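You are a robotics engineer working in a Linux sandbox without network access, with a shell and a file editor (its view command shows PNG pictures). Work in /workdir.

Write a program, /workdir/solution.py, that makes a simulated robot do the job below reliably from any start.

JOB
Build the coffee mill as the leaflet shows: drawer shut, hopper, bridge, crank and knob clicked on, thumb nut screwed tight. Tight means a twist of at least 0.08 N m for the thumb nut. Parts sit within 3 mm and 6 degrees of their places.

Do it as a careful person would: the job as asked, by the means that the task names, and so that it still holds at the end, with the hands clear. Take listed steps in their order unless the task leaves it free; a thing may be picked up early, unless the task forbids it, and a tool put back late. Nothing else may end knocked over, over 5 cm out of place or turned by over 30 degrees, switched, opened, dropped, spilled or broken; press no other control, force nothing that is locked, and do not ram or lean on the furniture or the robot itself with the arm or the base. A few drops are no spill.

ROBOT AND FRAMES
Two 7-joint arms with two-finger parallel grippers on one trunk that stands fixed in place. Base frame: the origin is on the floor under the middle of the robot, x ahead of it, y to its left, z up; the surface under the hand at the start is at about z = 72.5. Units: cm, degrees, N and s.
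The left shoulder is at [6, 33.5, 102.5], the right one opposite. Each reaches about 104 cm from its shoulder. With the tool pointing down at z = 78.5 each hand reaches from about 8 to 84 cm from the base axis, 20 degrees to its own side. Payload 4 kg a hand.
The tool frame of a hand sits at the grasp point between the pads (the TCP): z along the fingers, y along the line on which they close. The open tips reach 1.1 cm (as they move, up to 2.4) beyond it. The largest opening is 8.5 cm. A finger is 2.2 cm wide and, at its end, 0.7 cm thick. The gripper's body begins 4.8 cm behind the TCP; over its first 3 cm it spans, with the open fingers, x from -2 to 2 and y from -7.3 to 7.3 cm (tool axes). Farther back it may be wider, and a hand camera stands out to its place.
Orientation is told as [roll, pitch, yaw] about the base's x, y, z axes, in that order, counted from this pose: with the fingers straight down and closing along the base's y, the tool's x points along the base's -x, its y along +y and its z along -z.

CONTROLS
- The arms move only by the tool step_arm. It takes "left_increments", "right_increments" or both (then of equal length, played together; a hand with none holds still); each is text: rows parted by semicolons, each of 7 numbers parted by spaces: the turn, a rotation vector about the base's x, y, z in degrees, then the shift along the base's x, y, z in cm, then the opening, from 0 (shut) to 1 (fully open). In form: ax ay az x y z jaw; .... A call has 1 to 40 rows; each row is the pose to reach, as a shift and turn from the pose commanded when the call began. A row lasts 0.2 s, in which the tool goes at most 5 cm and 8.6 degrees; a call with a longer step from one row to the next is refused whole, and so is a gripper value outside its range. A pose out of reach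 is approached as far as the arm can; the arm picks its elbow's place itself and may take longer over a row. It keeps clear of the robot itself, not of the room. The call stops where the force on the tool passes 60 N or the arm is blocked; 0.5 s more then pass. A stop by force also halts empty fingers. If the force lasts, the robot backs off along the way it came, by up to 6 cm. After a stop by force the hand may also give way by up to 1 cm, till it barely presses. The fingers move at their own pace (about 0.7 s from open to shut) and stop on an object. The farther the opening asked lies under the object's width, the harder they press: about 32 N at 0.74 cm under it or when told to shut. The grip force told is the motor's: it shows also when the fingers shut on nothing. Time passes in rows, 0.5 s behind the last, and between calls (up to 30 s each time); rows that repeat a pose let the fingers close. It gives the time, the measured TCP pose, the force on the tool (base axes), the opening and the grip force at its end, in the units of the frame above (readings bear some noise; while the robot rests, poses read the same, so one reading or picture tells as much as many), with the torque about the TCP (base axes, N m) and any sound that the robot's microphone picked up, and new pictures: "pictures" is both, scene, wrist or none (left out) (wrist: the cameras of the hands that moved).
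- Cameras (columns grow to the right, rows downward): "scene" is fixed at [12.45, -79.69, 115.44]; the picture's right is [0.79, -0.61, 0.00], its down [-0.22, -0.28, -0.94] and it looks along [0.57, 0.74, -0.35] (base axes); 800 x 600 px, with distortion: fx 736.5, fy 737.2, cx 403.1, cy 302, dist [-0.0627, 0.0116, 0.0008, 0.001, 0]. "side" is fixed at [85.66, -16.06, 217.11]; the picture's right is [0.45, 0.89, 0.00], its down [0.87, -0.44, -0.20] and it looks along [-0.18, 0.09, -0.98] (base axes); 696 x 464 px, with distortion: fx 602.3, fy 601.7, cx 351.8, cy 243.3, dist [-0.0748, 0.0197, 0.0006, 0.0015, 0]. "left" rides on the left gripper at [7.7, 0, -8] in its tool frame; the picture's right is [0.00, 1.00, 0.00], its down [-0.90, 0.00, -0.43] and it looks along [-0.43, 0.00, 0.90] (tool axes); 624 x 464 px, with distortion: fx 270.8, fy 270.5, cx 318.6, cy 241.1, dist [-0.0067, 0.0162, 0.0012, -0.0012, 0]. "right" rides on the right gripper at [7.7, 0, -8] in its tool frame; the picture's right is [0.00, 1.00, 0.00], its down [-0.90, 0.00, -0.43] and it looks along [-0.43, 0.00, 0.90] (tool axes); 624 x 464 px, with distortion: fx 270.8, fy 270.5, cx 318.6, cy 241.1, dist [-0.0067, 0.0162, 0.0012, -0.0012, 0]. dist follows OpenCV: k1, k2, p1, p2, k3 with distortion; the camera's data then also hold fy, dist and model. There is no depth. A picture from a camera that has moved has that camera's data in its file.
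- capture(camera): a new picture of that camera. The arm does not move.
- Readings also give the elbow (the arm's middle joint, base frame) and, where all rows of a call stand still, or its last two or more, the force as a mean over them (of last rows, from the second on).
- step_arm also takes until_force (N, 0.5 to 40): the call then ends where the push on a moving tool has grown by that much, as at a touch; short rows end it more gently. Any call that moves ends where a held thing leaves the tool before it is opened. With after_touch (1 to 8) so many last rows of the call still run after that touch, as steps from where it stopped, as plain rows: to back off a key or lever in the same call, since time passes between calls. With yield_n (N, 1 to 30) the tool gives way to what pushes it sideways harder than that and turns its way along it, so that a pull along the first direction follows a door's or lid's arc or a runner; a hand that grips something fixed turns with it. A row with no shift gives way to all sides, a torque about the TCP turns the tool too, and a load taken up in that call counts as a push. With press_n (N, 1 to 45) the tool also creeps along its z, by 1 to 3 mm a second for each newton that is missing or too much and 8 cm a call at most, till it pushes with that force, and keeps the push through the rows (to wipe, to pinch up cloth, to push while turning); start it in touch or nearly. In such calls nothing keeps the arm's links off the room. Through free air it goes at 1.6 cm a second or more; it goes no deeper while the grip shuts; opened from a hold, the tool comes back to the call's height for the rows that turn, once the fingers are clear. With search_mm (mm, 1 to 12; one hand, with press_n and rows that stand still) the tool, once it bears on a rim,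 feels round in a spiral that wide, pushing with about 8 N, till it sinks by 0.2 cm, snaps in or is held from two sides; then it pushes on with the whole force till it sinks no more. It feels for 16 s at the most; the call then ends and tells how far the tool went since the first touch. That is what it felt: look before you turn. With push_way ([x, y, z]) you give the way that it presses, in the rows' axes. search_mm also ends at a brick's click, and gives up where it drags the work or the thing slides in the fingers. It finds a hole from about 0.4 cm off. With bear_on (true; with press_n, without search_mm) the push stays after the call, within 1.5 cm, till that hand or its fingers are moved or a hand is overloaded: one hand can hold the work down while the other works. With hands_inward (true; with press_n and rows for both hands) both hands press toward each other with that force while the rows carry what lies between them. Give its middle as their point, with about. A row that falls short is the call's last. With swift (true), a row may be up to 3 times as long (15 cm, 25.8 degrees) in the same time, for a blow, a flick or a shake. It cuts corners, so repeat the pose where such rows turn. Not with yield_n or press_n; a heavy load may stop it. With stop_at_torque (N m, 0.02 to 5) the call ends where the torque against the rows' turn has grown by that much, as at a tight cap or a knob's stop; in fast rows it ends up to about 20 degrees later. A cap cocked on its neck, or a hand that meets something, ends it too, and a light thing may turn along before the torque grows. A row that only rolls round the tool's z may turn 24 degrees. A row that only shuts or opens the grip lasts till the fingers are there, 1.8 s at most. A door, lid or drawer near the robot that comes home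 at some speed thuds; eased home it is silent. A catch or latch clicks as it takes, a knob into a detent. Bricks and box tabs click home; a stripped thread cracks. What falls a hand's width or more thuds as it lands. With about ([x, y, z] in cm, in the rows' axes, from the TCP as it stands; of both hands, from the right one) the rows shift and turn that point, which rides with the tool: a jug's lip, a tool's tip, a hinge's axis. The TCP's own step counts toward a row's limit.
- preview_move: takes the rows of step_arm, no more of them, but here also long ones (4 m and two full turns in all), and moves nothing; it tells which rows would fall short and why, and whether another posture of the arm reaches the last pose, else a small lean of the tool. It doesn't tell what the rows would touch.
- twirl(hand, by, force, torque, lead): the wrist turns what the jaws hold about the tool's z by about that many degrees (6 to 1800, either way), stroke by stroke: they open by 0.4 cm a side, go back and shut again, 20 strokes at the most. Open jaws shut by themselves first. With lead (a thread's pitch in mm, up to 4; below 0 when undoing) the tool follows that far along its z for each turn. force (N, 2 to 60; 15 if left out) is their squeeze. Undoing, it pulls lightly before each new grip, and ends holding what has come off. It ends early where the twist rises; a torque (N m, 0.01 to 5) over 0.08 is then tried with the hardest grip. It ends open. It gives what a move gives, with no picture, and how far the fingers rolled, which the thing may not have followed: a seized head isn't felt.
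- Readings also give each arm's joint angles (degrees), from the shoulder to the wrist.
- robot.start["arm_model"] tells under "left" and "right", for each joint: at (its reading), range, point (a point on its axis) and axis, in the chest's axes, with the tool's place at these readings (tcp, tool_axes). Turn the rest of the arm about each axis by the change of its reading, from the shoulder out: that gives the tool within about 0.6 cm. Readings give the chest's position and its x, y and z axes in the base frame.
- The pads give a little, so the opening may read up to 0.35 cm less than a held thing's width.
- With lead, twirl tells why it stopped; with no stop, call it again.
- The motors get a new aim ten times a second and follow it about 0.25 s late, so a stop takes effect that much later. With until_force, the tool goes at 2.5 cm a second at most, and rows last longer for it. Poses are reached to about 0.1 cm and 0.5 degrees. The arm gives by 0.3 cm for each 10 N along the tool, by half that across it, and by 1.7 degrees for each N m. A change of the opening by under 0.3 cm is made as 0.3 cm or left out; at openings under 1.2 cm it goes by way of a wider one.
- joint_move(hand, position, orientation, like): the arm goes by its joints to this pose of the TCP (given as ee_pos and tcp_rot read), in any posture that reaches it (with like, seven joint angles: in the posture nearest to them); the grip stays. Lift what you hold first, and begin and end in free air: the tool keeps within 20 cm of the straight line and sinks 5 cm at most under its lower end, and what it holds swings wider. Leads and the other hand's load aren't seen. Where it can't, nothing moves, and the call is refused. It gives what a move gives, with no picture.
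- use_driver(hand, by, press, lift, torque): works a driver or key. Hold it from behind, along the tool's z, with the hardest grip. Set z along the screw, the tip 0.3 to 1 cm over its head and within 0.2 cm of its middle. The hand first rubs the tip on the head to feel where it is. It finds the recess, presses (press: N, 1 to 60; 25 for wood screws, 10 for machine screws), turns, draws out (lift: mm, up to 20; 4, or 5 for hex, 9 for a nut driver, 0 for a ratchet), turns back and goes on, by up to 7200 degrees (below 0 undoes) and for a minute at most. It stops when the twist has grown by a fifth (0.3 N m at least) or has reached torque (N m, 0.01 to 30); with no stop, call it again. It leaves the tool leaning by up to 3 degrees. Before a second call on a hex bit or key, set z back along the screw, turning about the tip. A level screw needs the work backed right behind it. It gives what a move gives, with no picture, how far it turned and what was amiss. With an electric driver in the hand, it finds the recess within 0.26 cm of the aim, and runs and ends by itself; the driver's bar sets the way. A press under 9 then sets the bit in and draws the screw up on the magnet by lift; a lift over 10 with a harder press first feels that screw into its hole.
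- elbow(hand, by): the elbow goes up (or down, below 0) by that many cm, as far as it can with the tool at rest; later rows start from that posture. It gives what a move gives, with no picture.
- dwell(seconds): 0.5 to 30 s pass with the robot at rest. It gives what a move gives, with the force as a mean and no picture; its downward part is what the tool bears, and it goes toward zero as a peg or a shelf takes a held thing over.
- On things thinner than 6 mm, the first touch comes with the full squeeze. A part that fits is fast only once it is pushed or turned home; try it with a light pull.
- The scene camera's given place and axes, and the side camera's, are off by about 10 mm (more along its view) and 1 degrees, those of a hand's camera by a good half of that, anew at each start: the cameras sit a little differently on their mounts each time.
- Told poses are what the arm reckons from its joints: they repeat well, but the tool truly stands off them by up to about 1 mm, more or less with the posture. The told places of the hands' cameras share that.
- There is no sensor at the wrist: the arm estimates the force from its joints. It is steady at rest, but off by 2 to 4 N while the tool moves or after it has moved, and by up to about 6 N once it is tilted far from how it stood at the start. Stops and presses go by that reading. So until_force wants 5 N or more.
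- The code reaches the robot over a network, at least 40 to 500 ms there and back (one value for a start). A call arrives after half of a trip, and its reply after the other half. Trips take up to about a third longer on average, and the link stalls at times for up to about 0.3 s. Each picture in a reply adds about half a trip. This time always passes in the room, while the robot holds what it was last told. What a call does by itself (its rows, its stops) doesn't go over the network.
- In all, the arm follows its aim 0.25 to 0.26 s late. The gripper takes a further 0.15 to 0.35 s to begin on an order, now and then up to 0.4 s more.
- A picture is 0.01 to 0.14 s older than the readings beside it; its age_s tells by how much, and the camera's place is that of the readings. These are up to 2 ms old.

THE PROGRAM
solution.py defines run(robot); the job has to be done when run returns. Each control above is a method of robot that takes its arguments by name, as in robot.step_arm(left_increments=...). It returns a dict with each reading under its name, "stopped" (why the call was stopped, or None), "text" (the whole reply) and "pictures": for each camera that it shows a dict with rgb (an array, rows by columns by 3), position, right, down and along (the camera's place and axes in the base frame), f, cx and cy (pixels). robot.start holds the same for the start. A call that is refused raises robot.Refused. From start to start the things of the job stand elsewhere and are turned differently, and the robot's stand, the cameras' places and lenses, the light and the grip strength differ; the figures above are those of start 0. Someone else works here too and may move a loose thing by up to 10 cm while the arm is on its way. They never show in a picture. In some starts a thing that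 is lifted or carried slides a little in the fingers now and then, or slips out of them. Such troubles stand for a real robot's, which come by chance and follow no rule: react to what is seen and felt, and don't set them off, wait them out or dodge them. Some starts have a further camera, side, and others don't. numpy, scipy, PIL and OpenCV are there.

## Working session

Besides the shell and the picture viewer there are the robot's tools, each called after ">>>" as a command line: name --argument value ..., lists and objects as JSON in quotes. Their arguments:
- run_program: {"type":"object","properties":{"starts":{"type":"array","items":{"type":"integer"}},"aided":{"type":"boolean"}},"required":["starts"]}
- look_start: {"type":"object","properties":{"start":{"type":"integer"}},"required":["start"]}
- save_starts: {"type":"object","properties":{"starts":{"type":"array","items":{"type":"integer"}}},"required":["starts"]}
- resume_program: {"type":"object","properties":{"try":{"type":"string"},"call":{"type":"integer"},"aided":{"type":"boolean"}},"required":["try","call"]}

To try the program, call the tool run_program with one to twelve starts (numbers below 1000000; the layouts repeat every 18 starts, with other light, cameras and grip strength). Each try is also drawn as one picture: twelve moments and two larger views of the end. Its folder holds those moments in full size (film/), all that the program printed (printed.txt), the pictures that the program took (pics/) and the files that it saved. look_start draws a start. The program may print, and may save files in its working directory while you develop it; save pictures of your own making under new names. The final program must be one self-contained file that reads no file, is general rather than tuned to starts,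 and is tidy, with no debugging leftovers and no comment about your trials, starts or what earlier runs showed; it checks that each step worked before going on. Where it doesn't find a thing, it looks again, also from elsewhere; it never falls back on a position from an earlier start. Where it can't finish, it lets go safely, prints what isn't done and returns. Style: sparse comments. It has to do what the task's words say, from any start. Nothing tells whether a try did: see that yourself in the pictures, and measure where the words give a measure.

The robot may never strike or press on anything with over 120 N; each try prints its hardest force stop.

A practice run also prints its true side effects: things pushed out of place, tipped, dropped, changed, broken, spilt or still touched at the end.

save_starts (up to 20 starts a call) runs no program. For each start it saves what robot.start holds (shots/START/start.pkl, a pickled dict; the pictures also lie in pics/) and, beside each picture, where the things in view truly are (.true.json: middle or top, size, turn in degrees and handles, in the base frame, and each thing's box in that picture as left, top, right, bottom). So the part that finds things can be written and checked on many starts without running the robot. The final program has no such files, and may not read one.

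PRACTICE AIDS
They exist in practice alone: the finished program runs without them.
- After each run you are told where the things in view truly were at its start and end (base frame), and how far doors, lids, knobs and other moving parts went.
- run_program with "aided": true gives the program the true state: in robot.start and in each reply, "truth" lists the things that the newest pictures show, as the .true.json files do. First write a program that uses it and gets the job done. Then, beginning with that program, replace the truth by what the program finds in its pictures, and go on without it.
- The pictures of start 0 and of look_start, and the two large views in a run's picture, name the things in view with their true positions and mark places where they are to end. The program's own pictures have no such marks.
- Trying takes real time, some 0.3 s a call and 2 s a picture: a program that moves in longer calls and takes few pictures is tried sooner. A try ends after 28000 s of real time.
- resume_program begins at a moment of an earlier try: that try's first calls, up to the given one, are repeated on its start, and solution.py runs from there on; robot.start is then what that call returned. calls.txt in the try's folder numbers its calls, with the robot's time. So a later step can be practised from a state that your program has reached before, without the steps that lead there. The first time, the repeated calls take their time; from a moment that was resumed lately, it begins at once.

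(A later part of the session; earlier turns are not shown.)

```bash
cd /workdir; wc -l src/*; cat src/a_geometry.py src/b_shapes.py src/c_vision.py
```

```text
  102 src/a_geometry.py
  183 src/b_shapes.py
  212 src/c_vision.py
  176 src/d_scene.py
  219 src/e_robot.py
  475 src/f_job.py
 1367 total
"""Builds the coffee mill. Parts are found by matching their outlines in the hand cameras' pictures."""
import copy
from dataclasses import dataclass
from functools import lru_cache

import cv2
import numpy as np
from scipy.spatial.transform import Rotation

TABLE = 72.5
UP = np.array([0.0, 0.0, 1.0])
TOOL_DOWN = np.diag([-1.0, 1.0, -1.0])


class Trouble(Exception):
    pass


class Slip(Trouble):
    pass


# ---------------------------------------------------------------- geometry

def turn(vector):
    return cv2.Rodrigues(np.radians(np.asarray(vector, float)))[0]


def turn_of(matrix):
    return np.degrees(Rotation.from_matrix(matrix).as_rotvec())


def norm(v):
    return np.linalg.norm(v, axis=-1)


def unit(v):
    return np.asarray(v, float) / max(norm(v), 1e-9)


def wrap(angle, period=360.0):
    return (angle + period / 2) % period - period / 2


def swing(a, b):
    """The shortest turn that takes direction a to direction b."""
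    axis = np.cross(a, b)
    return unit(axis) * np.degrees(np.arctan2(norm(axis), a @ b))


def grid(*axes):
    return np.stack(np.meshgrid(*axes, indexing="ij"), -1).reshape(-1, len(axes))


def span(reach, step):
    return np.arange(-round(reach / step), round(reach / step) + 1) * step


class Pose:
    def __init__(self, p=(0, 0, 0), R=None):
        self.p = np.array(p, float)
        self.R = np.eye(3) if R is None else np.array(R, float)

    def __matmul__(self, other):
        if isinstance(other, Pose):
            return Pose(self.p + self.R @ other.p, self.R @ other.R)
        return np.asarray(other, float) @ self.R.T + self.p

    def inv(self):
        return Pose(-self.R.T @ self.p, self.R.T)

    def moved(self, shift):
        return Pose(self.p + shift, self.R)

    def raised(self, height):
        return self.moved(UP * height)

    def backed(self, distance):
        return self.moved(-distance * self.R[:, 2])

    def turned(self, vector, pivot):
        return Pose(pivot, turn(vector)) @ self.moved(-np.asarray(pivot, float))

    @property
    def yaw(self):
        return np.degrees(np.arctan2(self.R[1, 0] - self.R[0, 1], self.R[0, 0] + self.R[1, 1]))

    @property
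    def tilt(self):
        return np.degrees(np.arccos(np.clip(self.R[2, 2], -1, 1)))


def flat(x, y, z, yaw=0.0):
    return Pose((x, y, z), turn((0, 0, yaw)))


def spin(angle):
    return flat(0, 0, 0, angle)


def tool_pose(p, yaw=0.0, lean=(0, 0, 0)):
    return Pose(p, turn(lean) @ turn((0, 0, yaw)) @ TOOL_DOWN)
from a_geometry import *


# ---------------------------------------------------------------- shapes

class Block:
    """With cut, a solid is a hollow that is open in that direction."""

    def __init__(self, x, y, z, cut=None):
        self.low, self.high = np.array([x, y, z], float).T
        self.corners = grid(x, y, z)
        self.cut = cut

    def depth(self, points):
        return np.minimum(points - self.low, self.high - points).min(-1)

    def skin(self, step):
        points = grid(*(np.linspace(a, b, int(np.ceil((b - a) / step)) + 1) for a, b in zip(self.low, self.high)))
        return points[self.depth(points) < 0.01]

    def edges(self, step):
        axes = np.eye(3)
        for k in range(3):
            i, j = (k + 1) % 3, (k + 2) % 3
            count = max(1, round((self.high[k] - self.low[k]) / step))
            for a, b in grid((-1, 1), (-1, 1)):
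                p = np.zeros((count, 3))
                p[:, k] = self.low[k] + (np.arange(count) + 0.5) / count * (self.high[k] - self.low[k])
                p[:, i] = (self.high if a > 0 else self.low)[i]
                p[:, j] = (self.high if b > 0 else self.low)[j]
                yield p, axes[k], a * axes[i], b * axes[j], True


class Lathe:
    """A profile of (radius, height) corners, anticlockwise, turned about its z."""
    CELL = 0.02

    def __init__(self, profile, pose=None, cut=None):
        self.profile = np.array(profile, float)
        self.pose = pose or Pose()
        self.cut = cut
        self.corners = np.concatenate([self.pose.p + self.ring(np.arange(16) * np.pi / 8, r, z) for r, z in profile])
        self.low = self.profile[:, 1].min() - 0.3
        cells = np.round((self.profile - (0, self.low)) / self.CELL).astype(np.int32)
        inner = cv2.fillPoly(np.zeros(cells.max(0)[::-1] + 16, np.uint8), [cells], 1)
        self.field = self.CELL * (cv2.distanceTransform(inner, cv2.DIST_L2, 3) - cv2.distanceTransform(1 - inner, cv2.DIST_L2, 3))

    def ring(self, angle, r, z):
        return np.stack(np.broadcast_arrays(r * np.cos(angle), r * np.sin(angle), z), -1) @ self.pose.R.T

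    def depth(self, points):
        q = self.pose.inv() @ points
        cells = np.array([q[..., 2] - self.low, np.hypot(q[..., 0], q[..., 1])]) / self.CELL + 0.5
        rows, cols = (np.clip(c, 0, size - 1) for c, size in zip(cells, self.field.shape))
        return self.field[rows.astype(int), cols.astype(int)] - self.CELL * np.hypot(cells[0] - rows, cells[1] - cols)

    def edges(self, step):
        runs = np.roll(self.profile, -1, 0) - self.profile
        normals = runs[:, ::-1] * (1, -1) / norm(runs)[:, None]
        for k, (r, z) in enumerate(self.profile):
            if r > 0:
                count = max(12, round(2 * np.pi * r / step))
                a = np.arange(count) * 2 * np.pi / count
                yield (self.pose.p + self.ring(a, r, z), self.ring(a + np.pi / 2, 1, 0), self.ring(a, *normals[k - 1]),
                       self.ring(a, *normals[k]), normals[k - 1] @ normals[k] < 0.7)
            length = norm(runs[k])
            if normals[k, 0] > 0.05 and length > 0.15 and not self.cut:
                count, half = max(1, round(length / step)), np.pi / 48
                a = np.repeat(np.arange(48) * 2 * half, count)
                along = self.profile[k] + np.tile((np.arange(count) + 0.5) / count, 48)[:, None] * runs[k]
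                yield (self.pose.p + self.ring(a, *along.T), self.ring(a, *runs[k] / length), self.ring(a - half, *normals[k]),
                       self.ring(a + half, *normals[k]), False)


def tube(inner, outer, low, high, x=0.0, cut=None):
    return Lathe([(inner, low), (outer, low), (outer, high), (inner, high)], Pose((x, 0, 0)), cut)


class Shape:
    def __init__(self, colour, step, *solids):
        self.colour, self.solids, self.sights = colour, solids, {}
        columns = []
        for solid in solids:
            for p, tangent, a, b, sharp in solid.edges(step):
                if solid.cut:
                    a, b = (np.where((u @ solid.cut > 0.1)[..., None], u, -u) for u in (a, b))
                columns.append([np.broadcast_to(v, p.shape) for v in (p, tangent, a, b)] + [np.full(len(p), sharp)])
        columns = [np.concatenate(c) for c in zip(*columns)]
        surface = np.abs(self.depth(columns[0])) < 0.035
        self.points, self.tangents, self.side_a, self.side_b, self.sharp = (c[surface] for c in columns)
        self.low, self.high = self.points.min(0), self.points.max(0)
        self.middle, self.radius = (self.low + self.high) / 2, norm(self.high - self.low) / 2
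        self.ray = np.arange(0.1, 2 * self.radius, step * 0.6)
        cloud = np.random.default_rng(0).uniform(self.low, self.high, (3000, 3))
        self.inside = cloud[self.depth(cloud) > 0.06][:40]

    def depth(self, points):
        """How far inside the points are; below zero outside."""
        depth = self.solids[0].depth(points)
        for s in self.solids[1:]:
            if s.cut:
                depth = np.minimum(depth, -np.maximum(s.depth(points), s.depth(points - s.cut)))
            else:
                depth = np.maximum(depth, s.depth(points))
        return depth

    def piece(self, axis, low, high):
        """The same shape with only the edges between these bounds."""
        twin, keep = copy.copy(self), (self.points[:, axis] > low) & (self.points[:, axis] < high)
        for name in ("points", "tangents", "side_a", "side_b", "sharp"):
            setattr(twin, name, getattr(self, name)[keep])
        twin.sights = {}
        return twin

    def seen_from(self, eye, grain):
        """Indices of the edge points that show from there, and which of them are outlines."""
        key = (grain, *np.round(unit(eye - self.middle) / grain), round(np.log(norm(eye - self.middle)) / grain / 3))
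        if key not in self.sights:
            rays = (eye - self.points) / norm(eye - self.points)[:, None]
            a, b = (rays * self.side_a).sum(1) > 0, (rays * self.side_b).sum(1) > 0
            index = np.flatnonzero(((a != b) | (a & self.sharp)) & (np.abs((rays * self.tangents).sum(1)) < 0.96))
            depth = self.depth(self.points[index, None] + rays[index, None] * self.ray[:, None])
            index = index[(depth < 0.05 - 0.04 * np.minimum(self.ray, 4)).all(1)]
            self.sights[key] = index, (a != b)[index]
        return self.sights[key]


# Colours as bounds on log(red / green), log(blue / green) and log(green).
BRASS = (-0.1, -3.0, 3.0), (0.7, -0.55, 6.0)
IRON = (-0.2, -0.36, 0.0), (0.22, 0.2, 4.75)
WALNUT = (0.2, -0.65, 0.0), (0.7, -0.05, 5.3)
BEECH = (0.08, -0.75, 3.8), (0.45, -0.2, 6.0)
GREEN = (-0.35, -0.45, 4.2), (-0.06, -0.05, 6.0)
CREAM = (-0.05, -0.28, 4.6), (0.15, 0.05, 6.0)

LID = Shape(WALNUT, 0.3, Block((-5.92, 5.92), (-5.92, 5.92), (6.15, 8.2)))
CASE = Shape(WALNUT, 0.4, *LID.solids, Block((-5.4, 5.4), (-5.4, 5.4), (1.1, 6.2)), Block((-6.5, 6.5), (-5.85, 6.5), (0.0, 1.2)),
             Block((-3.77, 3.77), (-5.4, 4.5), (1.2, 5.2), cut=(0, -1, 0)), tube(0, 2.18, 6.2, 8.2, cut=(0, 0, 1)))
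PULL = Shape(BRASS, 0.15, Lathe([(0, 0.7), (0.4, 0.7), (0.4, 1.5), (1.0, 1.85), (1.0, 2.55), (0.7, 2.9), (0, 2.9)], Pose((0, 0, 2.2), turn((90, 0, 0)))))
DRAWER = Shape(BEECH, 0.35, Block((-3.7, 3.7), (-0.1, 8.8), (0.0, 3.72)), Block((-3.3, 3.3), (-0.05, 8.8), (0.38, 3.72), cut=(0, 0.6, 0.6)),
               Block((-3.35, 3.35), (8.78, 9.2), (0.2, 3.54)), Block((-4.34, 4.34), (-0.76, -0.06), (0.0, 4.35)), *PULL.solids)
RING = Shape(IRON, 0.2, Lathe([(1.44, 0), (1.82, 0), (2.03, 0.21), (2.03, 3.0), (1.62, 3.0)]))
SPINDLE = Shape(IRON, 0.2, Lathe([(0, 0), (0.2, 0), (0.33, 0.15), (0.33, 0.95), (1.25, 0.95), (1.25, 1.65), (0.55, 3.5), (0.49, 3.5),
                                  (0.49, 8.9), (0.37, 8.9), (0.37, 10.2), (0.29, 10.2), (0.29, 11.0), (0.19, 11.15), (0, 11.15)]))
HOPPER = Shape(BRASS, 0.3, Lathe([(2.12, 0), (2.98, 0), (2.98, 0.21), (2.5, 0.26), (2.5, 1.1), (2.95, 1.4), (3.61, 1.9), (4.1, 2.5),
                                  (4.34, 3.2), (4.43, 4.0), (4.25, 4.0), (4.12, 3.2), (3.85, 2.55), (3.36, 2.0), (2.12, 1.24)]))
BRIDGE = Shape(IRON, 0.2, tube(0.63, 1.07, 0.74, 2.08),
               Block((-4.91, -0.8), (-0.68, 0.68), (0.76, 1.18)), Block((0.8, 4.91), (-0.68, 0.68), (0.76, 1.18)),
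               Block((-4.91, -4.56), (-0.68, 0.68), (0, 0.86)), Block((4.56, 4.91), (-0.68, 0.68), (0, 0.86)))
COLLAR = Shape(BRASS, 0.15, tube(0.63, 1.45, 0, 0.8))
CRANK = Shape(IRON, 0.2, tube(0.48, 0.96, 0, 1.17), Block((0.7, 7.3), (-0.57, 0.57), (0.38, 0.8)), tube(0, 0.78, 0.07, 1.02, 7.7),
              Lathe([(0, 0.8), (0.32, 0.8), (0.32, 2.08), (0.22, 2.2), (0, 2.2)], Pose((7.7, 0, 0))))
NUT = Shape(BRASS, 0.15, Lathe([(0.33, 0), (1.17, 0), (1.17, 1.14), (0.87, 1.14), (0.8, 1.44), (0.47, 1.7), (0, 1.8), (0, 0.9), (0.33, 0.9)]))
KNOB = Shape(BEECH, 0.15, Lathe([(0.42, 0), (0.86, 0), (0.86, 1.4), (1.13, 1.7), (1.31, 2.05), (1.34, 2.5), (1.2, 2.9), (0.9, 3.25),
                                 (0.45, 3.44), (0, 3.5), (0, 1.3), (0.42, 1.3)]))
BOARDS = [Shape(colour, 1.0, Block((-11, 11), (-15, 15), (0, 0.8))) for colour in (CREAM, GREEN)]
SOCKET = Shape(CREAM, 0.3, tube(0.4, 1.5, -0.2, 0.8))
SHAFT, TIP = SPINDLE.piece(2, 3.6, 12), SPINDLE.piece(2, 9.05, 12)
LABEL, BESIDE_LABEL = (grid(across, [-6.0], (6.7, 7.1, 7.5)) for across in (span(2.2, 0.4), (-5.2, -4.6, -4, -3.4, 3.4, 4, 4.6, 5.2)))

OPEN = 8.5
CAMERA = Pose((7.7, 0.0, -8.02), turn((0, -25.5, 0)) @ turn((0, 0, 90)))


def tip_reach(gap):
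    return np.sqrt(5.7 ** 2 - (gap / 2 - 0.6) ** 2) - 3.28


def finger_blocks(gap):
    half, tip = gap / 2, tip_reach(gap)
    finger = [(1.1, half + 0.75, tip - 1.5, tip), (1.1, half + 1.35, tip - 4.4, tip - 1.5), (1.5, half + 2.3, tip - 6.0, tip - 4.4),
              (1.9, max(half + 3.2, 5.0), -7.8, tip - 6.0)]
    return [Block((-x, x), sorted((side * half, side * y)), z) for x, y, *z in finger for side in (1, -1)]


@lru_cache(None)
def hand_points(gap):
    """Points on the hand in the tool's frame, and the room that each needs."""
    body = [Block((-2.2, 2.2), (-6.4, 6.4), (-10.3, -4.8)), Block((-3.8, 3.8), (-3.8, 3.8), (-30, -7.8)),
            Block((3.8, 10), (-1.3, 1.3), (-11.5, -8.2)), Block((-6, -3.5), (-2, 2), (-12, -8.3)), Block((3, 7.5), (-4.6, 4.6), (-17, -14.5))]
    fingers = finger_blocks(gap)
    near, far = np.concatenate([b.skin(0.6) for b in fingers[:4]]), np.concatenate([b.skin(1.4) for b in fingers[4:] + body])
    return np.concatenate([near, far]), np.concatenate([np.full(len(near), 0.05), np.full(len(far), 0.4)])
from b_shapes import *


# ---------------------------------------------------------------- pictures

def sample(image, pixels):
    spots = pixels.reshape(-1, 2).astype(np.float32)
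    values = cv2.remap(image, np.resize(spots, (len(spots) // 512 + 1, 512, 2)), None, cv2.INTER_LINEAR)
    return values.reshape(-1, *image.shape[2:])[:len(spots)].reshape(*pixels.shape[:-1], *image.shape[2:])


class View:
    """A hand camera's picture. mount is that camera's correction, shared by all its pictures."""

    def __init__(self, picture, mount, gap):
        axes = Rotation.from_matrix(np.array([picture[k] for k in ("right", "down", "along")]).T).as_matrix()
        self.told = Pose(picture["position"], axes)
        self.tool = self.told @ CAMERA.inv()
        self.mount = mount
        self.focal = np.array([picture["f"], picture.get("fy", picture["f"])])
        self.centre = np.array([picture["cx"], picture["cy"]])
        self.dist = picture.get("dist", np.zeros(5))
        smooth = cv2.GaussianBlur(np.asarray(picture["rgb"], np.float32)[:, :, :3], (0, 0), 0.7)
        self.slope_x = cv2.Sobel(smooth, -1, 1, 0, scale=1 / 8)
        self.slope_y = cv2.Sobel(smooth, -1, 0, 1, scale=1 / 8)
        self.tint = np.log(smooth + 8) @ np.float32([[1, 0, 0], [-1, -1, 1], [0, 1, 0]])
        self.maps = {}
        self.clear = np.pad(np.ones(np.subtract(smooth.shape[:2], 8), np.float32), 4)
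        half, tip = gap / 2, tip_reach(gap)
        link = [(x, y, z) for x in (-1.4, 1.4) for y, z in ((half, tip - 3.8), (half + 2.2, tip - 4.3), (half / 3 + 5.7, -6.8), (0, -6.8))]
        for corners in [block.corners for block in finger_blocks(gap)[:4]] + [link, np.multiply(link, (1, -1, 1))]:
            self.cover(self.tool @ corners)

    def cover(self, corners):
        hull = cv2.convexHull(np.round(self.project(corners)).astype(np.int32))
        cv2.polylines(cv2.fillConvexPoly(self.clear, hull, 0), [hull], True, 0, 5)

    def without(self, things):
        """The same view with these (shape, pose) pairs masked out."""
        twin = copy.copy(self)
        twin.clear = self.clear.copy()
        for shape, pose in things:
            for solid in shape.solids:
                if not solid.cut:
                    twin.cover(pose @ solid.corners)
        return twin

    def held_at(self, tool):
        """The same picture as if the tool had stood there."""
        twin = copy.copy(self)
        twin.told, twin.tool = tool @ CAMERA, tool
        return twin

    def pose(self, extra=0.0):
        d = self.mount + extra
        return self.told @ Pose(d[:3], turn(d[3:]))

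    def project(self, points, extra=0.0):
        q = self.pose(extra).inv() @ points
        depth = np.maximum(q[..., 2], 0.3)
        x, y = np.clip(q[..., 0] / depth, -5, 5), np.clip(q[..., 1] / depth, -5, 5)
        k1, k2, p1, p2, k3 = self.dist
        r2 = np.minimum(x * x + y * y, 2.5)
        gain = 1 + r2 * (k1 + r2 * (k2 + r2 * k3))
        bent = (x * gain + 2 * p1 * x * y + p2 * (r2 + 2 * x * x), y * gain + 2 * p2 * x * y + p1 * (r2 + 2 * y * y))
        return np.stack(bent, -1) * self.focal + self.centre

    def cells(self, points):
        pixels = np.round(self.project(points)).astype(int)
        return tuple(np.clip(pixels[..., 1 - k], 0, self.clear.shape[k] - 1) for k in (0, 1))

    def coloured(self, colour, points):
        """For each point, whether it shows in that colour, and whether it shows at all."""
        if colour not in self.maps:
            self.maps[colour] = cv2.inRange(self.tint, *colour) > 0
        cells = self.cells(points)
        return np.array([self.maps[colour][cells] * self.clear[cells], self.clear[cells]])

    def tint_at(self, points):
        cells = self.cells(points)
        shown = self.clear[cells] > 0
        return np.median(self.tint[cells][shown], 0) if shown.mean() > 0.5 else np.full(3, np.nan)

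    def outline(self, shape, pose, grain=0.02):
        """The shape's visible edge points: indices, outline flags, pixels and normals in the picture."""
        index, outer = shape.seen_from(pose.inv() @ self.pose().p, grain)
        pixels = self.project(pose @ shape.points[index])
        along = self.project(pose @ (shape.points[index] + 0.05 * shape.tangents[index])) - pixels
        return index, outer, pixels, along[:, ::-1] * (1, -1) / (norm(along)[:, None] + 1e-9)

    def edge_map(self, blur):
        """For each of eight directions, how near a clear edge of that direction is."""
        if blur not in self.maps:
            gx, gy = self.slope_x, self.slope_y
            xx, xy, yy = (gx * gx).sum(2), (gx * gy).sum(2), (gy * gy).sum(2)
            strength, angle = np.sqrt(xx + yy), np.arctan2(2 * xy, xx - yy) / 2
            pixels = np.stack(np.meshgrid(*map(np.arange, strength.shape[::-1])), -1)
            across = np.stack([np.cos(angle), np.sin(angle)], -1)
            ridge = (strength >= sample(strength, pixels + across)) & (strength >= sample(strength, pixels - across))
            edges = strength ** 2 / (strength ** 2 + 25) * ridge
            disc = cv2.getStructuringElement(cv2.MORPH_ELLIPSE, (2 * blur + 1,) * 2)
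            layers = [cv2.dilate(np.float32(edges * np.cos(angle - k * np.pi / 8) ** 16), disc) for k in range(8)]
            self.maps[blur] = np.float16([cv2.GaussianBlur(layer, (0, 0), 0.7 * blur) for layer in layers])
        return self.maps[blur]

    def scores(self, shape, pose, shifts, blur):
        """A rough match for the pose at each of the shifts, as a sum and the most it could be."""
        index, outer, _, normals = self.outline(shape, pose, 0.03 * blur)
        stride = len(index) // 70 + 1
        weight = np.where(outer[::stride], 1.0, 0.4) * stride
        layer = np.round(np.arctan2(normals[::stride, 1], normals[::stride, 0]) / np.pi * 8).astype(int) % 8
        rows, cols = self.cells(pose @ shape.points[index[::stride]] + shifts[:, None])
        clear = self.clear[rows, cols]
        return (self.edge_map(blur)[layer, rows, cols] * clear) @ weight, clear @ weight

    def find_edges(self, shape, pose, reach):
        """For each visible edge point: the offset of the likeliest edge in the picture, how clear that is, and the point's weight."""
        index, outer, pixels, normals = self.outline(shape, pose)
        offsets = span(np.ceil(reach) + 1, 0.5)
        spots = pixels[:, None] + normals[:, None] * offsets[:, None]
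        gx, gy, nx, ny = sample(self.slope_x, spots), sample(self.slope_y, spots), *normals.T[:, :, None, None]
        strength, along = norm(gx * nx + gy * ny), norm(gx * ny - gy * nx)
        straight = strength ** 2 / (strength ** 2 + along ** 2 + 1e-3)
        peak = np.zeros(strength.shape, bool)
        peak[:, 1:-1] = (strength[:, 1:-1] >= strength[:, :-2]) & (strength[:, 1:-1] > strength[:, 2:])
        clear = strength ** 2 / (strength ** 2 + 25) * straight ** 3 * peak * sample(self.clear, spots)
        best = np.clip((clear * strength ** 0.3 * np.exp(-(offsets / reach) ** 2)).argmax(1), 2, len(offsets) - 3)
        rows = np.arange(len(best))
        a, b, c = (strength[rows, best + k] for k in (-2, 0, 2))
        offset = offsets[best] + np.clip((a - c) / (2 * np.minimum(a - 2 * b + c, -1e-3)), -0.5, 0.5)
        weight = np.where(outer, 1.0, 0.45) * (sample(self.clear, pixels) > 0.99)
        return shape.points[index], pixels, normals, offset, clear[rows, best], weight


# How far a fit may stray: cm along, and degrees about, x, y and z.
FREE = (3.0, 3.0, 3.0, 30.0, 30.0, 30.0)
LEVEL = (3.0, 3.0, 1e-5, 1e-4, 1e-4, 30.0)
GRIPPED = (0.004, 0.03, 0.3, 0.2, 3.0, 0.2)
SEATED = (1.0, 1.0, 1.0, 0.5, 0.5, 20.0)
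SLIDING = (1.0, 1.0, 1e-5, 1e-4, 1e-4, 0.2)
MOUNT = (0.5, 0.5, 0.7, 0.7, 0.7, 0.7)


def fit(shape, start, views, spread=FREE, reaches=(6, 4, 3, 2, 2, 1.5), pivot=None, calibrate=False):
    """Moves the shape's edges onto those in the pictures; calibrate corrects the camera's mount as well."""
    size = 12 if calibrate else 6
    prior = 1 / np.concatenate([spread, MOUNT])[:size] ** 2
    steps = (np.eye(12) * np.tile([0.01] * 3 + [0.1] * 3, 2))[:size]
    pivot = start @ shape.middle if pivot is None else pivot
    strayed = np.concatenate([np.zeros(6), views[0].mount])

    def placed(d):
        return start.turned(d[3:6], pivot).moved(d[:3])

    for reach in reaches:
        pose, nearby = placed(strayed), [placed(strayed + d) for d in steps]
        rows = []
        for view in views:
            points, pixels, normals, offset, clear, weight = view.find_edges(shape, pose, reach)
            slopes = [((view.project(near @ points, d[6:]) - pixels) * normals).sum(1) / d.sum() for near, d in zip(nearby, steps)]
            rows.append((np.array(slopes).T, offset, clear * weight))
        slopes, offset, clear = (np.concatenate(c) for c in zip(*rows))
        change = np.zeros(size)
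        for width in (reach, reach * 0.6, reach * 0.4, reach * 0.3):
            weight = clear / (1 + ((offset - slopes @ change) / width) ** 2) ** 2 / (0.5 * reach) ** 2
            change = np.linalg.solve((slopes.T * weight) @ slopes + np.diag(prior), slopes.T @ (weight * offset) - prior * strayed[:size])
        strayed[:size] += change
        views[0].mount[:] = strayed[6:]
    return placed(strayed)


def colour_share(colour, points, views):
    hits, shown = sum(view.coloured(colour, points).sum(-1) for view in views)
    return hits / (shown + 5)


def likeness(shape, points, views):
    return np.clip(0.3 + 1.4 * colour_share(shape.colour, points, views), 0, 1)


def match(shape, pose, views, slack=1.0):
    """The share of the shape's outline that the pictures bear out, lessened where its colour is wrong."""
    *_, offset, clear, weight = (np.concatenate(c) for c in zip(*(view.find_edges(shape, pose, 2 * slack) for view in views)))
    share = (weight * clear * np.exp(-(offset / slack) ** 2 / 2)).sum() / (weight.sum() + 8)
    return share * likeness(shape, pose @ shape.inside, views)


def best_fit(shape, starts, views, spread=FREE, pivot=None):
    """The best of the fits from several starting poses, and its match."""
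    rough = [fit(shape, start, views, spread, (5, 4, 3), pivot) for start in starts]
    rough.sort(key=lambda pose: -match(shape, pose, views, 1.5))
    fine = [fit(shape, pose, views, spread, (3, 2, 2, 1.5), pivot) for pose in rough[:3]]
    return max(((pose, match(shape, pose, views)) for pose in fine), key=lambda found: found[1])


def search(shape, poses, shifts, views, blur, count, apart):
    """The likeliest few of the poses, each tried at all the shifts, that lie apart."""
    found = []
    for pose in poses:
        middles = pose @ shape.middle + shifts
        showing = [view for view in views if view.clear[view.cells(middles)].any()]
        colour = likeness(shape, pose @ shape.inside[:12] + shifts[:, None], showing) if showing else np.zeros(1)
        likely = colour > 0.5
        if likely.any():
            hits, most = np.sum([view.scores(shape, pose, shifts[likely], blur) for view in showing], 0)
            score = hits / (most + 15) * colour[likely]
            found += [(score[k], pose.moved(shifts[likely][k])) for k in np.argsort(-score)[:8]]
    best, corners = [], grid(*zip(shape.low, shape.high))
    for _, pose in sorted(found, key=lambda item: -item[0]):
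        if len(best) < count and all(norm(pose @ corners - other @ corners).max() > apart for other in best):
            best.append(pose)
    return best
```

```bash
cd /workdir; cat src/d_scene.py src/e_robot.py
```

```text
from c_vision import *


# ---------------------------------------------------------------- the things on the table

@dataclass(eq=False)
class Thing:
    shape: Shape
    pose: Pose = None
    period: float = 180                # of its symmetry about z; 0 where it is round
    rests: tuple = ((0, 0, 0),)        # turns that give the ways it can lie, the usual one first

    @property
    def middle(self):
        return self.pose @ self.shape.middle

    def spins(self, step):
        return np.arange(0, 360, self.period or step)

    def lying(self, rest):
        """The thing, turned like that, on z = 0 with its middle over the origin."""
        R = turn(rest)
        return Pose(-R @ self.shape.middle * (1, 1, 0) - UP * (self.shape.points @ R[2]).min(), R)

    def attitudes(self, rest, step):
        pose = self.lying(rest)
        return [spin(angle) @ pose for angle in np.arange(0, max(self.period, 1) if abs(pose.R[2, 2]) > 0.99 else 360, step)]


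@dataclass
class Hold:
    point: tuple                       # between the pads
    width: float
    depths: tuple                      # how far the finger tips may reach past that point
    stance: tuple = (0, 0, 0)          # the hand's turn from pointing down and closing along y
    pitch: float = 0.0                 # the best lean about the closing line
    spread: float = 1.8                # how much wider the fingers open
    drop: float = 0.0                  # how high above its seat the part has to be let go

    @property
    def opening(self):
        return min(OPEN, self.width + self.spread)


@dataclass(eq=False)
class Part(Thing):
    name: str = ""
    side: int = 0                      # the half of the table that is searched first
    holds: tuple = ()                  # the usual one first
    seat: tuple = (0, 0, 0)            # its place, in the case's frame
    way: tuple = (0, 0, 1)             # the direction that it comes from
    entry: float = 0.0                 # how far from its seat it is free of the mill
    slack: float = 0.45                # how far from its seat it may rest before it is pushed or turned home
    snap: tuple = None                 # the gap and the height of the finger tips that press it home
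    last: np.ndarray = None            # where it was before it got lost

    def grips(self):
        """Costs, holds and tool poses in the part's frame."""
        for rank, hold in enumerate(self.holds):
            flips = (0, 180) if self.period == 360 or norm(hold.point[:2]) else (0,)
            for angle, flip, pitch, depth in grid(self.spins(15), flips, np.arange(-165, 181, 15), hold.depths):
                R = turn(hold.stance) @ turn((0, 0, flip)) @ turn((0, pitch, 0)) @ TOOL_DOWN
                cost = 3 * rank + abs(pitch - hold.pitch) / 15 + 3 * (hold.depths[0] - depth) + max(0, -pitch) / 40
                yield cost, hold, spin(angle) @ Pose(hold.point, R).backed(tip_reach(hold.width) - depth)


def make_parts():
    upright, sideways, upturned, flanks = (0, 0, 0), (0, 90, 0), (180, 0, 0), ((90, 0, 0), (-90, 0, 0))
    low = (0.5, 0.3, 0.1, -0.1)
    return [
        Part(CASE, name="case", period=90, holds=[Hold((0, -4.05, 7.3), 4.0, (0.8,), spread=2.2)]),
        Part(DRAWER, name="drawer", side=1, period=360, seat=(0, -5.36, 1.2), way=(0, -1, 0), entry=9.4, slack=4.9,
             holds=[Hold((0, 1.6, 2.0), 7.4, (0.8,), stance=(0, 0, 90))]),
        Part(RING, name="ring", side=1, period=0, rests=(upright, sideways, upturned), seat=(0, 0, 6.2), entry=2.0, slack=0.3,
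             holds=[Hold((0, 0, 2.6), 4.06, (0.5, 0.2)), Hold((0, 0, 1.0), 4.06, (0.8, 0.5), pitch=135, drop=1.6)]),
        Part(SPINDLE, name="spindle", side=1, period=0, rests=(upright, (0, 96, 0)), seat=(0, 0, 5.4), entry=3.8, slack=0.3,
             holds=[Hold((0, 0, 8.0), 0.98, (1.0, 0.4, 0.1))]),
        Part(HOPPER, name="hopper", side=-1, period=0, rests=(upright, (0, 66, 0), upturned), seat=(0, 0, 8.2), entry=8.4, snap=(7.9, 4.0),
             holds=[Hold((0, -4.2, 3.6), 0.4, (0.8,), stance=(5.5, 0, 0)), Hold((0, 0, 0.1), 5.96, (0.6, 0.3), pitch=135)]),
        Part(BRIDGE, name="bridge", side=1, period=180, rests=(upright, flanks[0], upturned), seat=(0, 0, 11.45), entry=5.1, snap=(1.5, 2.08),
             holds=[Hold((0, 0, 1.4), 2.14, (0.85, 0.5, 0.1, -0.3))] + [Hold((2.8, 0, 0.97), 0.42, (0.4, 0.2), stance, drop=2.2) for stance in flanks]),
        Part(COLLAR, name="collar", side=-1, period=0, rests=(upright, sideways), seat=(0, 0, 13.55), entry=3.0, slack=0.35,
             holds=[Hold((0, 0, 0.5), 2.9, (0.3, 0.1, -0.1, -0.3))]),
        Part(CRANK, name="crank", side=-1, period=360, rests=(upright, *flanks, upturned), seat=(0, 0, 14.35), entry=2.2, snap=(1.1, 1.17),
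             holds=[Hold((0, 0, 0.7), 1.92, low)] + [Hold((4.2, 0, 0.59), 0.42, (0.4, 0.2), stance, drop=0.4) for stance in flanks]),
        Part(NUT, name="nut", side=-1, period=0, rests=(upright, sideways, (0, 140, 0)), seat=(0, 0, 15.65), entry=0.95, slack=0.85,
             holds=[Hold((0, 0, 0.7), 2.34, low)]),
        Part(KNOB, name="knob", side=-1, period=0, rests=((0, 78, 0), upright), seat=(7.7, 0, 15.4), entry=1.2, snap=(0.0, 3.5),
             holds=[Hold((0, 0, 2.3), 2.68, (0.9, 0.6, 0.3), pitch=60)]),
    ]


class Scene:
    def __init__(self, parts):
        self.boards = [Thing(shape) for shape in BOARDS]
        self.socket = Thing(SOCKET)
        self.things = self.boards + [self.socket] + parts

    def known(self, skip=()):
        return [thing for thing in self.things if thing.pose and thing not in skip]

    def centre(self):
        return np.mean([board.pose.p[:2] for board in self.boards], 0)

    def clearance(self, points, skip=()):
        """How far each point is from the nearest thing, up to a few cm."""
        room = np.full(len(points), 8.0)
        for thing in self.known(skip):
            local = thing.pose.inv() @ points
            near = (np.abs(local - thing.shape.middle) < thing.shape.high - thing.shape.middle + 8).all(1)
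            if near.any():
                room[near] = np.minimum(room[near], -thing.shape.depth(local[near]) - (0 if thing in self.boards else 0.1))
        return room

    def room(self, points, skip=()):
        return np.minimum(points[:, 2] - TABLE, self.clearance(points, skip))

    def free_ground(self, part):
        """A spot on a board near the part, with as much room as there is."""
        spots = np.concatenate([board.pose @ grid(span(4, 2), span(8, 2), [0.8]) for board in self.boards])
        return spots[np.argmax(self.clearance(spots + UP, [part, *self.boards]) - 0.1 * norm(spots - part.middle))]

    def ground(self, point):
        on_board = any(b.pose and b.shape.depth(b.pose.inv() @ (point[0], point[1], b.middle[2])) > 0 for b in self.boards)
        return TABLE + 0.8 * on_board

    def exposure(self, points):
        """How deep the points dip into the unsurveyed room behind and beside the known things."""
        corners = np.concatenate([t.pose @ t.shape.points[::5] for t in self.known()])
        behind = points[:, 0] - corners[:, 0].max() - 2
        beside = np.abs(points[:, 1] - np.clip(points[:, 1], corners[:, 1].min(), corners[:, 1].max())) - 6
        return max(0, (TABLE + np.maximum(np.clip(2 * behind, 0, 26), np.clip(3 * beside, 0, 10)) - points[:, 2]).max())

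    def open_views(self, views, point, skip):
        """The views without the things that stand between the camera and the point."""
        things = self.known([*skip, *self.boards])
        return [view.without([(t.shape, t.pose) for t in things if norm(t.middle - view.told.p) < norm(point - view.told.p) + 1])
                for view in views]

    def detect(self, thing, views, tiles, rests, height=TABLE):
        """Where the thing may lie within those 10 cm tiles: poses with their matches, the best first."""
        shape, others = thing.shape, self.known([thing, *self.boards])
        views = [view.without([(t.shape, t.pose) for t in others]) for view in views]
        step = np.clip(90 / shape.radius, 5, 30)
        poses = [flat(x, y, height + 0.4) @ pose for rest in rests for pose in thing.attitudes(rest, step) for x, y in tiles]
        found = []
        for rough in search(shape, poses, grid(np.arange(-4.5, 5), np.arange(-4.5, 5), [0]), views, 4, 8, max(2, 0.6 * shape.radius)):
            turned = [rough.turned((0, 0, a), rough @ shape.middle) for a in span(step / 2, step / 4)]
            for start in search(shape, turned, grid(span(1, 0.25), span(1, 0.25), (-0.4, 0.4)), views, 2, 1, 0):
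                pose = fit(shape, start, views, (1, 1, 0.2, 2, 2, 10), (3, 2, 2))
                found.append((pose, match(shape, pose, views)))
        return sorted(found, key=lambda item: -item[1])

    def refine(self, part, guess, views):
        """The part's pose from close views, and its match; it may lean on a board's edge."""
        shape, middle = part.shape, guess @ part.shape.middle
        turns = span(30, 6) if part.period or 45 < guess.tilt < 170 else [0]
        starts = search(shape, [guess.turned((0, 0, a), middle) for a in turns], grid(span(1.6, 0.2), span(1.6, 0.2), span(0.4, 0.4)), views, 3, 3, 0.7)
        lean = np.degrees(0.8 / shape.radius)
        starts += [start.turned(turn((0, 0, a)) @ (lean, 0, 0), start @ shape.middle) for start in starts[:1] for a in range(0, 360, 60)]
        pose, score = best_fit(shape, starts + [guess], views)
        ground = self.ground(pose.p)
        if pose.tilt < 6 and abs(pose.p[2] - ground) < 0.3:
            level = fit(shape, flat(*pose.p[:2], ground, pose.yaw), views, LEVEL, (3, 2, 1.5))
            if match(shape, level, views) > score - 0.03:
                return level, score
        return pose, score

    def other_rests(self, part, pose, views):
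        """The best fits of the part at that place in each of the ways it can lie."""
        middle = pose @ part.shape.middle
        spot = flat(*middle[:2], self.ground(middle))
        for rest in part.rests:
            poses = [spot @ attitude for attitude in part.attitudes(rest, 10)]
            for start in search(part.shape, poses, grid(span(1.2, 0.3), span(1.2, 0.3), [0]), views, 3, 2, part.shape.radius):
                yield self.refine(part, start, views)
from d_scene import *


# ---------------------------------------------------------------- arms

EASY = np.array([-20.0, 40.0, -45.0, 75.0, 25.0, 75.0, 70.0])


class Arm:
    def __init__(self, model, chest):
        self.zero = np.array(model["at"])
        self.low, self.high = np.array(model["range"], float).T + np.outer((1, -1), (4, 4, 4, 12, 4, 4, 4))
        self.points, self.axes = chest @ model["point"], np.array(model["axis"]) @ chest.R.T
        self.tool = chest @ Pose(model["tcp"], np.array(model["tool_axes"]).T)
        self.roll_sense = np.sign(self.axes[6] @ self.tool.R[:, 2])

    def forward(self, joints):
        moved, points, axes = Pose(), [], []
        for point, axis, angle in zip(self.points, self.axes, joints - self.zero):
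            points.append(moved @ point)
            axes.append(moved.R @ axis)
            R = turn(axis * angle)
            moved = moved @ Pose(point - R @ point, R)
        return moved @ self.tool, np.array(points), np.array(axes)

    def solve(self, target, joints, any_roll=False):
        """The posture that the arm comes to from these joint angles, or None."""
        joints, free = np.array(joints, float), np.ones(7)
        for _ in range(30):
            tool, points, axes = self.forward(joints)
            twist = swing(tool.R[:, 2], target.R[:, 2]) if any_roll else turn_of(target.R @ tool.R.T)
            miss = np.concatenate([target.p - tool.p, 30 * np.radians(twist)])
            if norm(miss) < 0.3:
                joints[6] = wrap(joints[6] + self.roll_sense * Pose(R=tool.R.T @ target.R).yaw)
                return joints
            slopes = np.hstack([np.cross(axes, tool.p - points), 30 * axes]).T * free
            step = np.degrees(slopes.T @ np.linalg.solve(slopes @ slopes.T + 2 * np.eye(6), miss))
            wanted = joints + step * min(1, 15 / max(np.abs(step).max(), 1e-9))
            joints = np.clip(wanted, self.low, self.high)
            free = np.where(wanted != joints, 0.2, free)
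        return None

    def strain(self, *poses):
        """How awkward these poses are for the arm; infinite where one is out of reach."""
        joints, worst = EASY, 0.0
        for pose in poses:
            joints = self.solve(pose, joints, any_roll=True)
            if joints is None or abs(joints[6]) > 160:
                return np.inf
            worst = max(worst, norm(joints - EASY) / 120 + max(0, 30 - joints[3]) / 15 + max(0, abs(joints[5]) - 100) / 15)
        return worst

    def follows(self, poses, joints):
        for pose in poses:
            joints = self.solve(pose, joints)
            if joints is None:
                return False
        return True


def line(a, b, step, angle=8.0, long_way=False):
    """Poses from a to b; the tool may roll the long way round."""
    tip = swing(a.R[:, 2], b.R[:, 2])
    roll = Pose(R=(turn(tip) @ a.R).T @ b.R).yaw
    roll -= np.copysign(360, roll) * long_way
    count = int(np.ceil(max(norm(b.p - a.p) / step, np.hypot(norm(tip), roll) / angle, 1)))
    return [Pose(a.p + (b.p - a.p) * k, turn(tip * k) @ a.R @ turn((0, 0, roll * k))) for k in np.arange(1, count + 1) / count]


class Link:
    """Calls the robot's controls and counts the clicks that it hears."""

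    def __init__(self, robot):
        self.robot, self.clicks = robot, 0

    def __call__(self, control, **arguments):
        try:
            reply = getattr(self.robot, control)(**arguments)
        except self.robot.Refused as refusal:
            raise Trouble(f"{control} was refused: {refusal}")
        self.clicks += any("heard" in text and ("snap" in text or "click" in text) for text in reply.get("text", "").split("\n"))
        return reply


class Hand:
    def __init__(self, link, name, scene):
        self.link, self.name, self.scene, robot = link, name, scene, link.robot
        self.side = 1 if name == "left" else -1
        self.arm = Arm(robot.start["arm_model"][name], Pose(robot.start["chest position"], np.array(robot.start["chest axes"]).T))
        self.mount, self.offset = np.zeros(6), np.zeros(3)
        self.load = self.hold = self.held = None
        self.parked = False
        self.read(robot.start)
        self.aim, self.jaw = self.at, self.gap

    def read(self, reply):
        rot = Rotation.from_euler("xyz", reply[self.name + "_tcp_rot"], degrees=True).as_matrix()
        self.at = Pose(np.array(reply[self.name + "_ee_pos"]) + self.offset, rot @ TOOL_DOWN)
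        self.gap = reply[self.name + "_finger_gap"]
        self.joints = np.array(reply[self.name + "_joint angles"])
        return reply

    def play(self, poses, jaw=None, **options):
        """Runs the poses as rows and tells whether they were cut short."""
        self.jaw, self.parked = self.jaw if jaw is None else jaw, False
        opening = np.clip(self.jaw / OPEN, 0, 1)
        rows = "; ".join(" ".join(f"{v:.3f}" for v in (*turn_of(p.R @ self.aim.R.T), *(p.p - self.aim.p), opening)) for p in poses)
        reply = self.read(self.link("step_arm", **{self.name + "_increments": rows}, **options))
        cut = bool(reply["stopped"]) or "out of reach" in reply["text"] or norm(self.at.p - poses[-1].p) > 0.8
        self.aim = self.at if cut or "press_n" in options else poses[-1]
        if self.load and ("left the tool" in reply["text"] or self.gap < 0.5 * self.hold.width):
            part, self.load = self.load, None
            part.pose, part.last = None, self.at @ self.held @ part.shape.middle
            raise Slip(f"the {part.name} slipped out of the fingers")
        return cut

    def run(self, poses, jaw=None, **options):
        size = 40 if all(norm(turn_of(pose.R @ poses[0].R.T)) < 80 for pose in poses) else 21
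        return any(self.play(poses[k:k + size], jaw, **options) for k in range(0, len(poses), size))

    def go(self, target, speed=2.0, jaw=None, **options):
        return self.run(line(self.aim, target, speed, min(8, 5 * speed)), jaw, **options)

    def grip(self, gap):
        self.play([self.aim], gap)

    def spread(self, gap):
        """Sets the empty fingers, first backing off to where that touches nothing."""
        if not self.load and abs(gap - self.jaw) > 0.2:
            spots = (self.aim.backed(d) for d in np.arange(0, 12, 0.5))
            spot = next((s for s in spots if all(self.room(s, g) > 0.6 for g in np.linspace(self.gap, gap, 4))), self.aim.raised(8))
            if norm(spot.p - self.aim.p) > 0:
                self.go(spot)
            self.grip(gap)

    def room(self, tool, gap=None, skip=()):
        """How much room the hand and its load have to spare at that pose."""
        points, need = hand_points(round(self.gap if gap is None else gap, 1))
        spare = (self.scene.room(tool @ points, [*skip, self.load]) - need).min()
        if self.load:
            spare = min(spare, self.scene.room(tool @ self.held @ self.load.shape.points[::4], [*skip, self.load]).min())
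        return spare

    def route(self, target):
        """Rows along the lowest free way to the target, or None."""
        least = min(1.0, self.room(self.aim), self.room(target)) - 0.1
        for rise in (0, 2, 4, 7, 11, 16, 22) if self.room(target) > -0.2 else ():
            for way in (UP, np.array([-0.6, 0, 0.8]))[:1 + (rise > 0)]:
                for first, second in ((1, 0), (0, 1), (1, 1))[:3 if rise else 1]:
                    a, b = self.aim.moved(way * rise * first), target.moved(way * rise * second)
                    for long_way in (False, True):
                        def path(step, angle):
                            return (line(self.aim, a, step) * first * (rise > 0) + line(a, b, step, angle, long_way)
                                    + line(b, target, step) * second)

                        rows = path(2.5 if self.load else 4.5, 8)
                        if self.arm.follows(rows, self.joints):
                            if all(self.room(pose) > least for pose in path(1.0, 4)):
                                return rows
                            break
        return None

    def travel(self, target, gap=OPEN):
        self.spread(gap)
        rows = self.route(target)
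        if rows is None or self.run(rows + rows[-1:]):
            raise Trouble(f"the {self.name} hand found no free way")

    def free_spot(self, pose, way, gap, least=1.0):
        """The nearest pose along the way from there with a finger's breadth to spare."""
        spots = (pose.moved(way * d) for d in np.arange(least, 12, 0.5))
        return next((spot for spot in spots if self.room(spot, gap) > 1.0), pose.moved(way * max(least, 4)))

    def withdraw(self, way=None, speed=1.5):
        return self.go(self.free_spot(self.aim, -self.aim.R[:, 2] if way is None else way, self.gap), speed)

    def release(self):
        part, self.load = self.load, None
        part.pose = self.at @ self.held
        self.grip(min(OPEN, self.hold.width + 1.2))
        self.withdraw()

    def park(self):
        if not self.parked:
            for way in (UP, (-0.6, 0, 0.8), (-0.9, 0, 0.4)):
                high = self.aim.moved(np.multiply(way, max(0, TABLE + 29 - self.aim.p[2]) / way[2]))
                if self.arm.follows(line(self.aim, high, 4), self.joints):
                    break
            self.go(high, 4.5)
            self.read(self.link("joint_move", hand=self.name, position=[36.0, 42.0 * self.side, TABLE + 33],
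                                orientation=[0.0, 0.0, 70.0 * self.side], like=[-55.0, 20.0, -55.0, 100.0, 15.0, 75.0, 110.0]))
            self.aim, self.parked = self.at, True

    def look(self):
        view = View(self.link("capture", camera=self.name)["pictures"][self.name], self.mount, self.gap)
        self.offset += 0.3 * (view.tool.p - self.at.p)
        self.aim = self.at = view.tool
        return view

    def look_at(self, point, distance, yaw, pitch):
        """A view of the point, with the tool leaning or farther off where it must; None if there is no such place."""
        self.spread(OPEN)
        outward = np.cross(unit((point - self.arm.points[0]) * (1, 1, 0)), UP)
        for extra, lean, more in sorted(grid((0, 3, 7, 12), (0, 15, 30, 45), (0, 30)), key=lambda o: o[0] / 3 + o[1] / 15 + o[2] / 20):
            R = turn(outward * lean) @ turn((0, 0, self.side * (yaw + more))) @ turn((0, pitch, 0)) @ TOOL_DOWN
            pose = Pose(point - R @ (CAMERA @ (0, 0, distance + extra)), R)
            rows = self.room(pose) > 1.2 and self.arm.strain(pose) < 2.6 and self.route(pose)
            if rows:
                self.run(rows + rows[-1:])
                return self.look()
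        return None

    def survey(self, point, distance, angles=((0, 15, 0), (0, 135, 0))):
        """Views of the point; each angle is an extra distance, a yaw and a pitch."""
        angles = angles[::-1] if self.joints[6] < 70 else angles
        views = [view for view in (self.look_at(point, distance + extra, yaw, pitch) for extra, yaw, pitch in angles) if view]
        if not views:
            raise Trouble(f"the {self.name} hand cannot get a view there")
        return views
```

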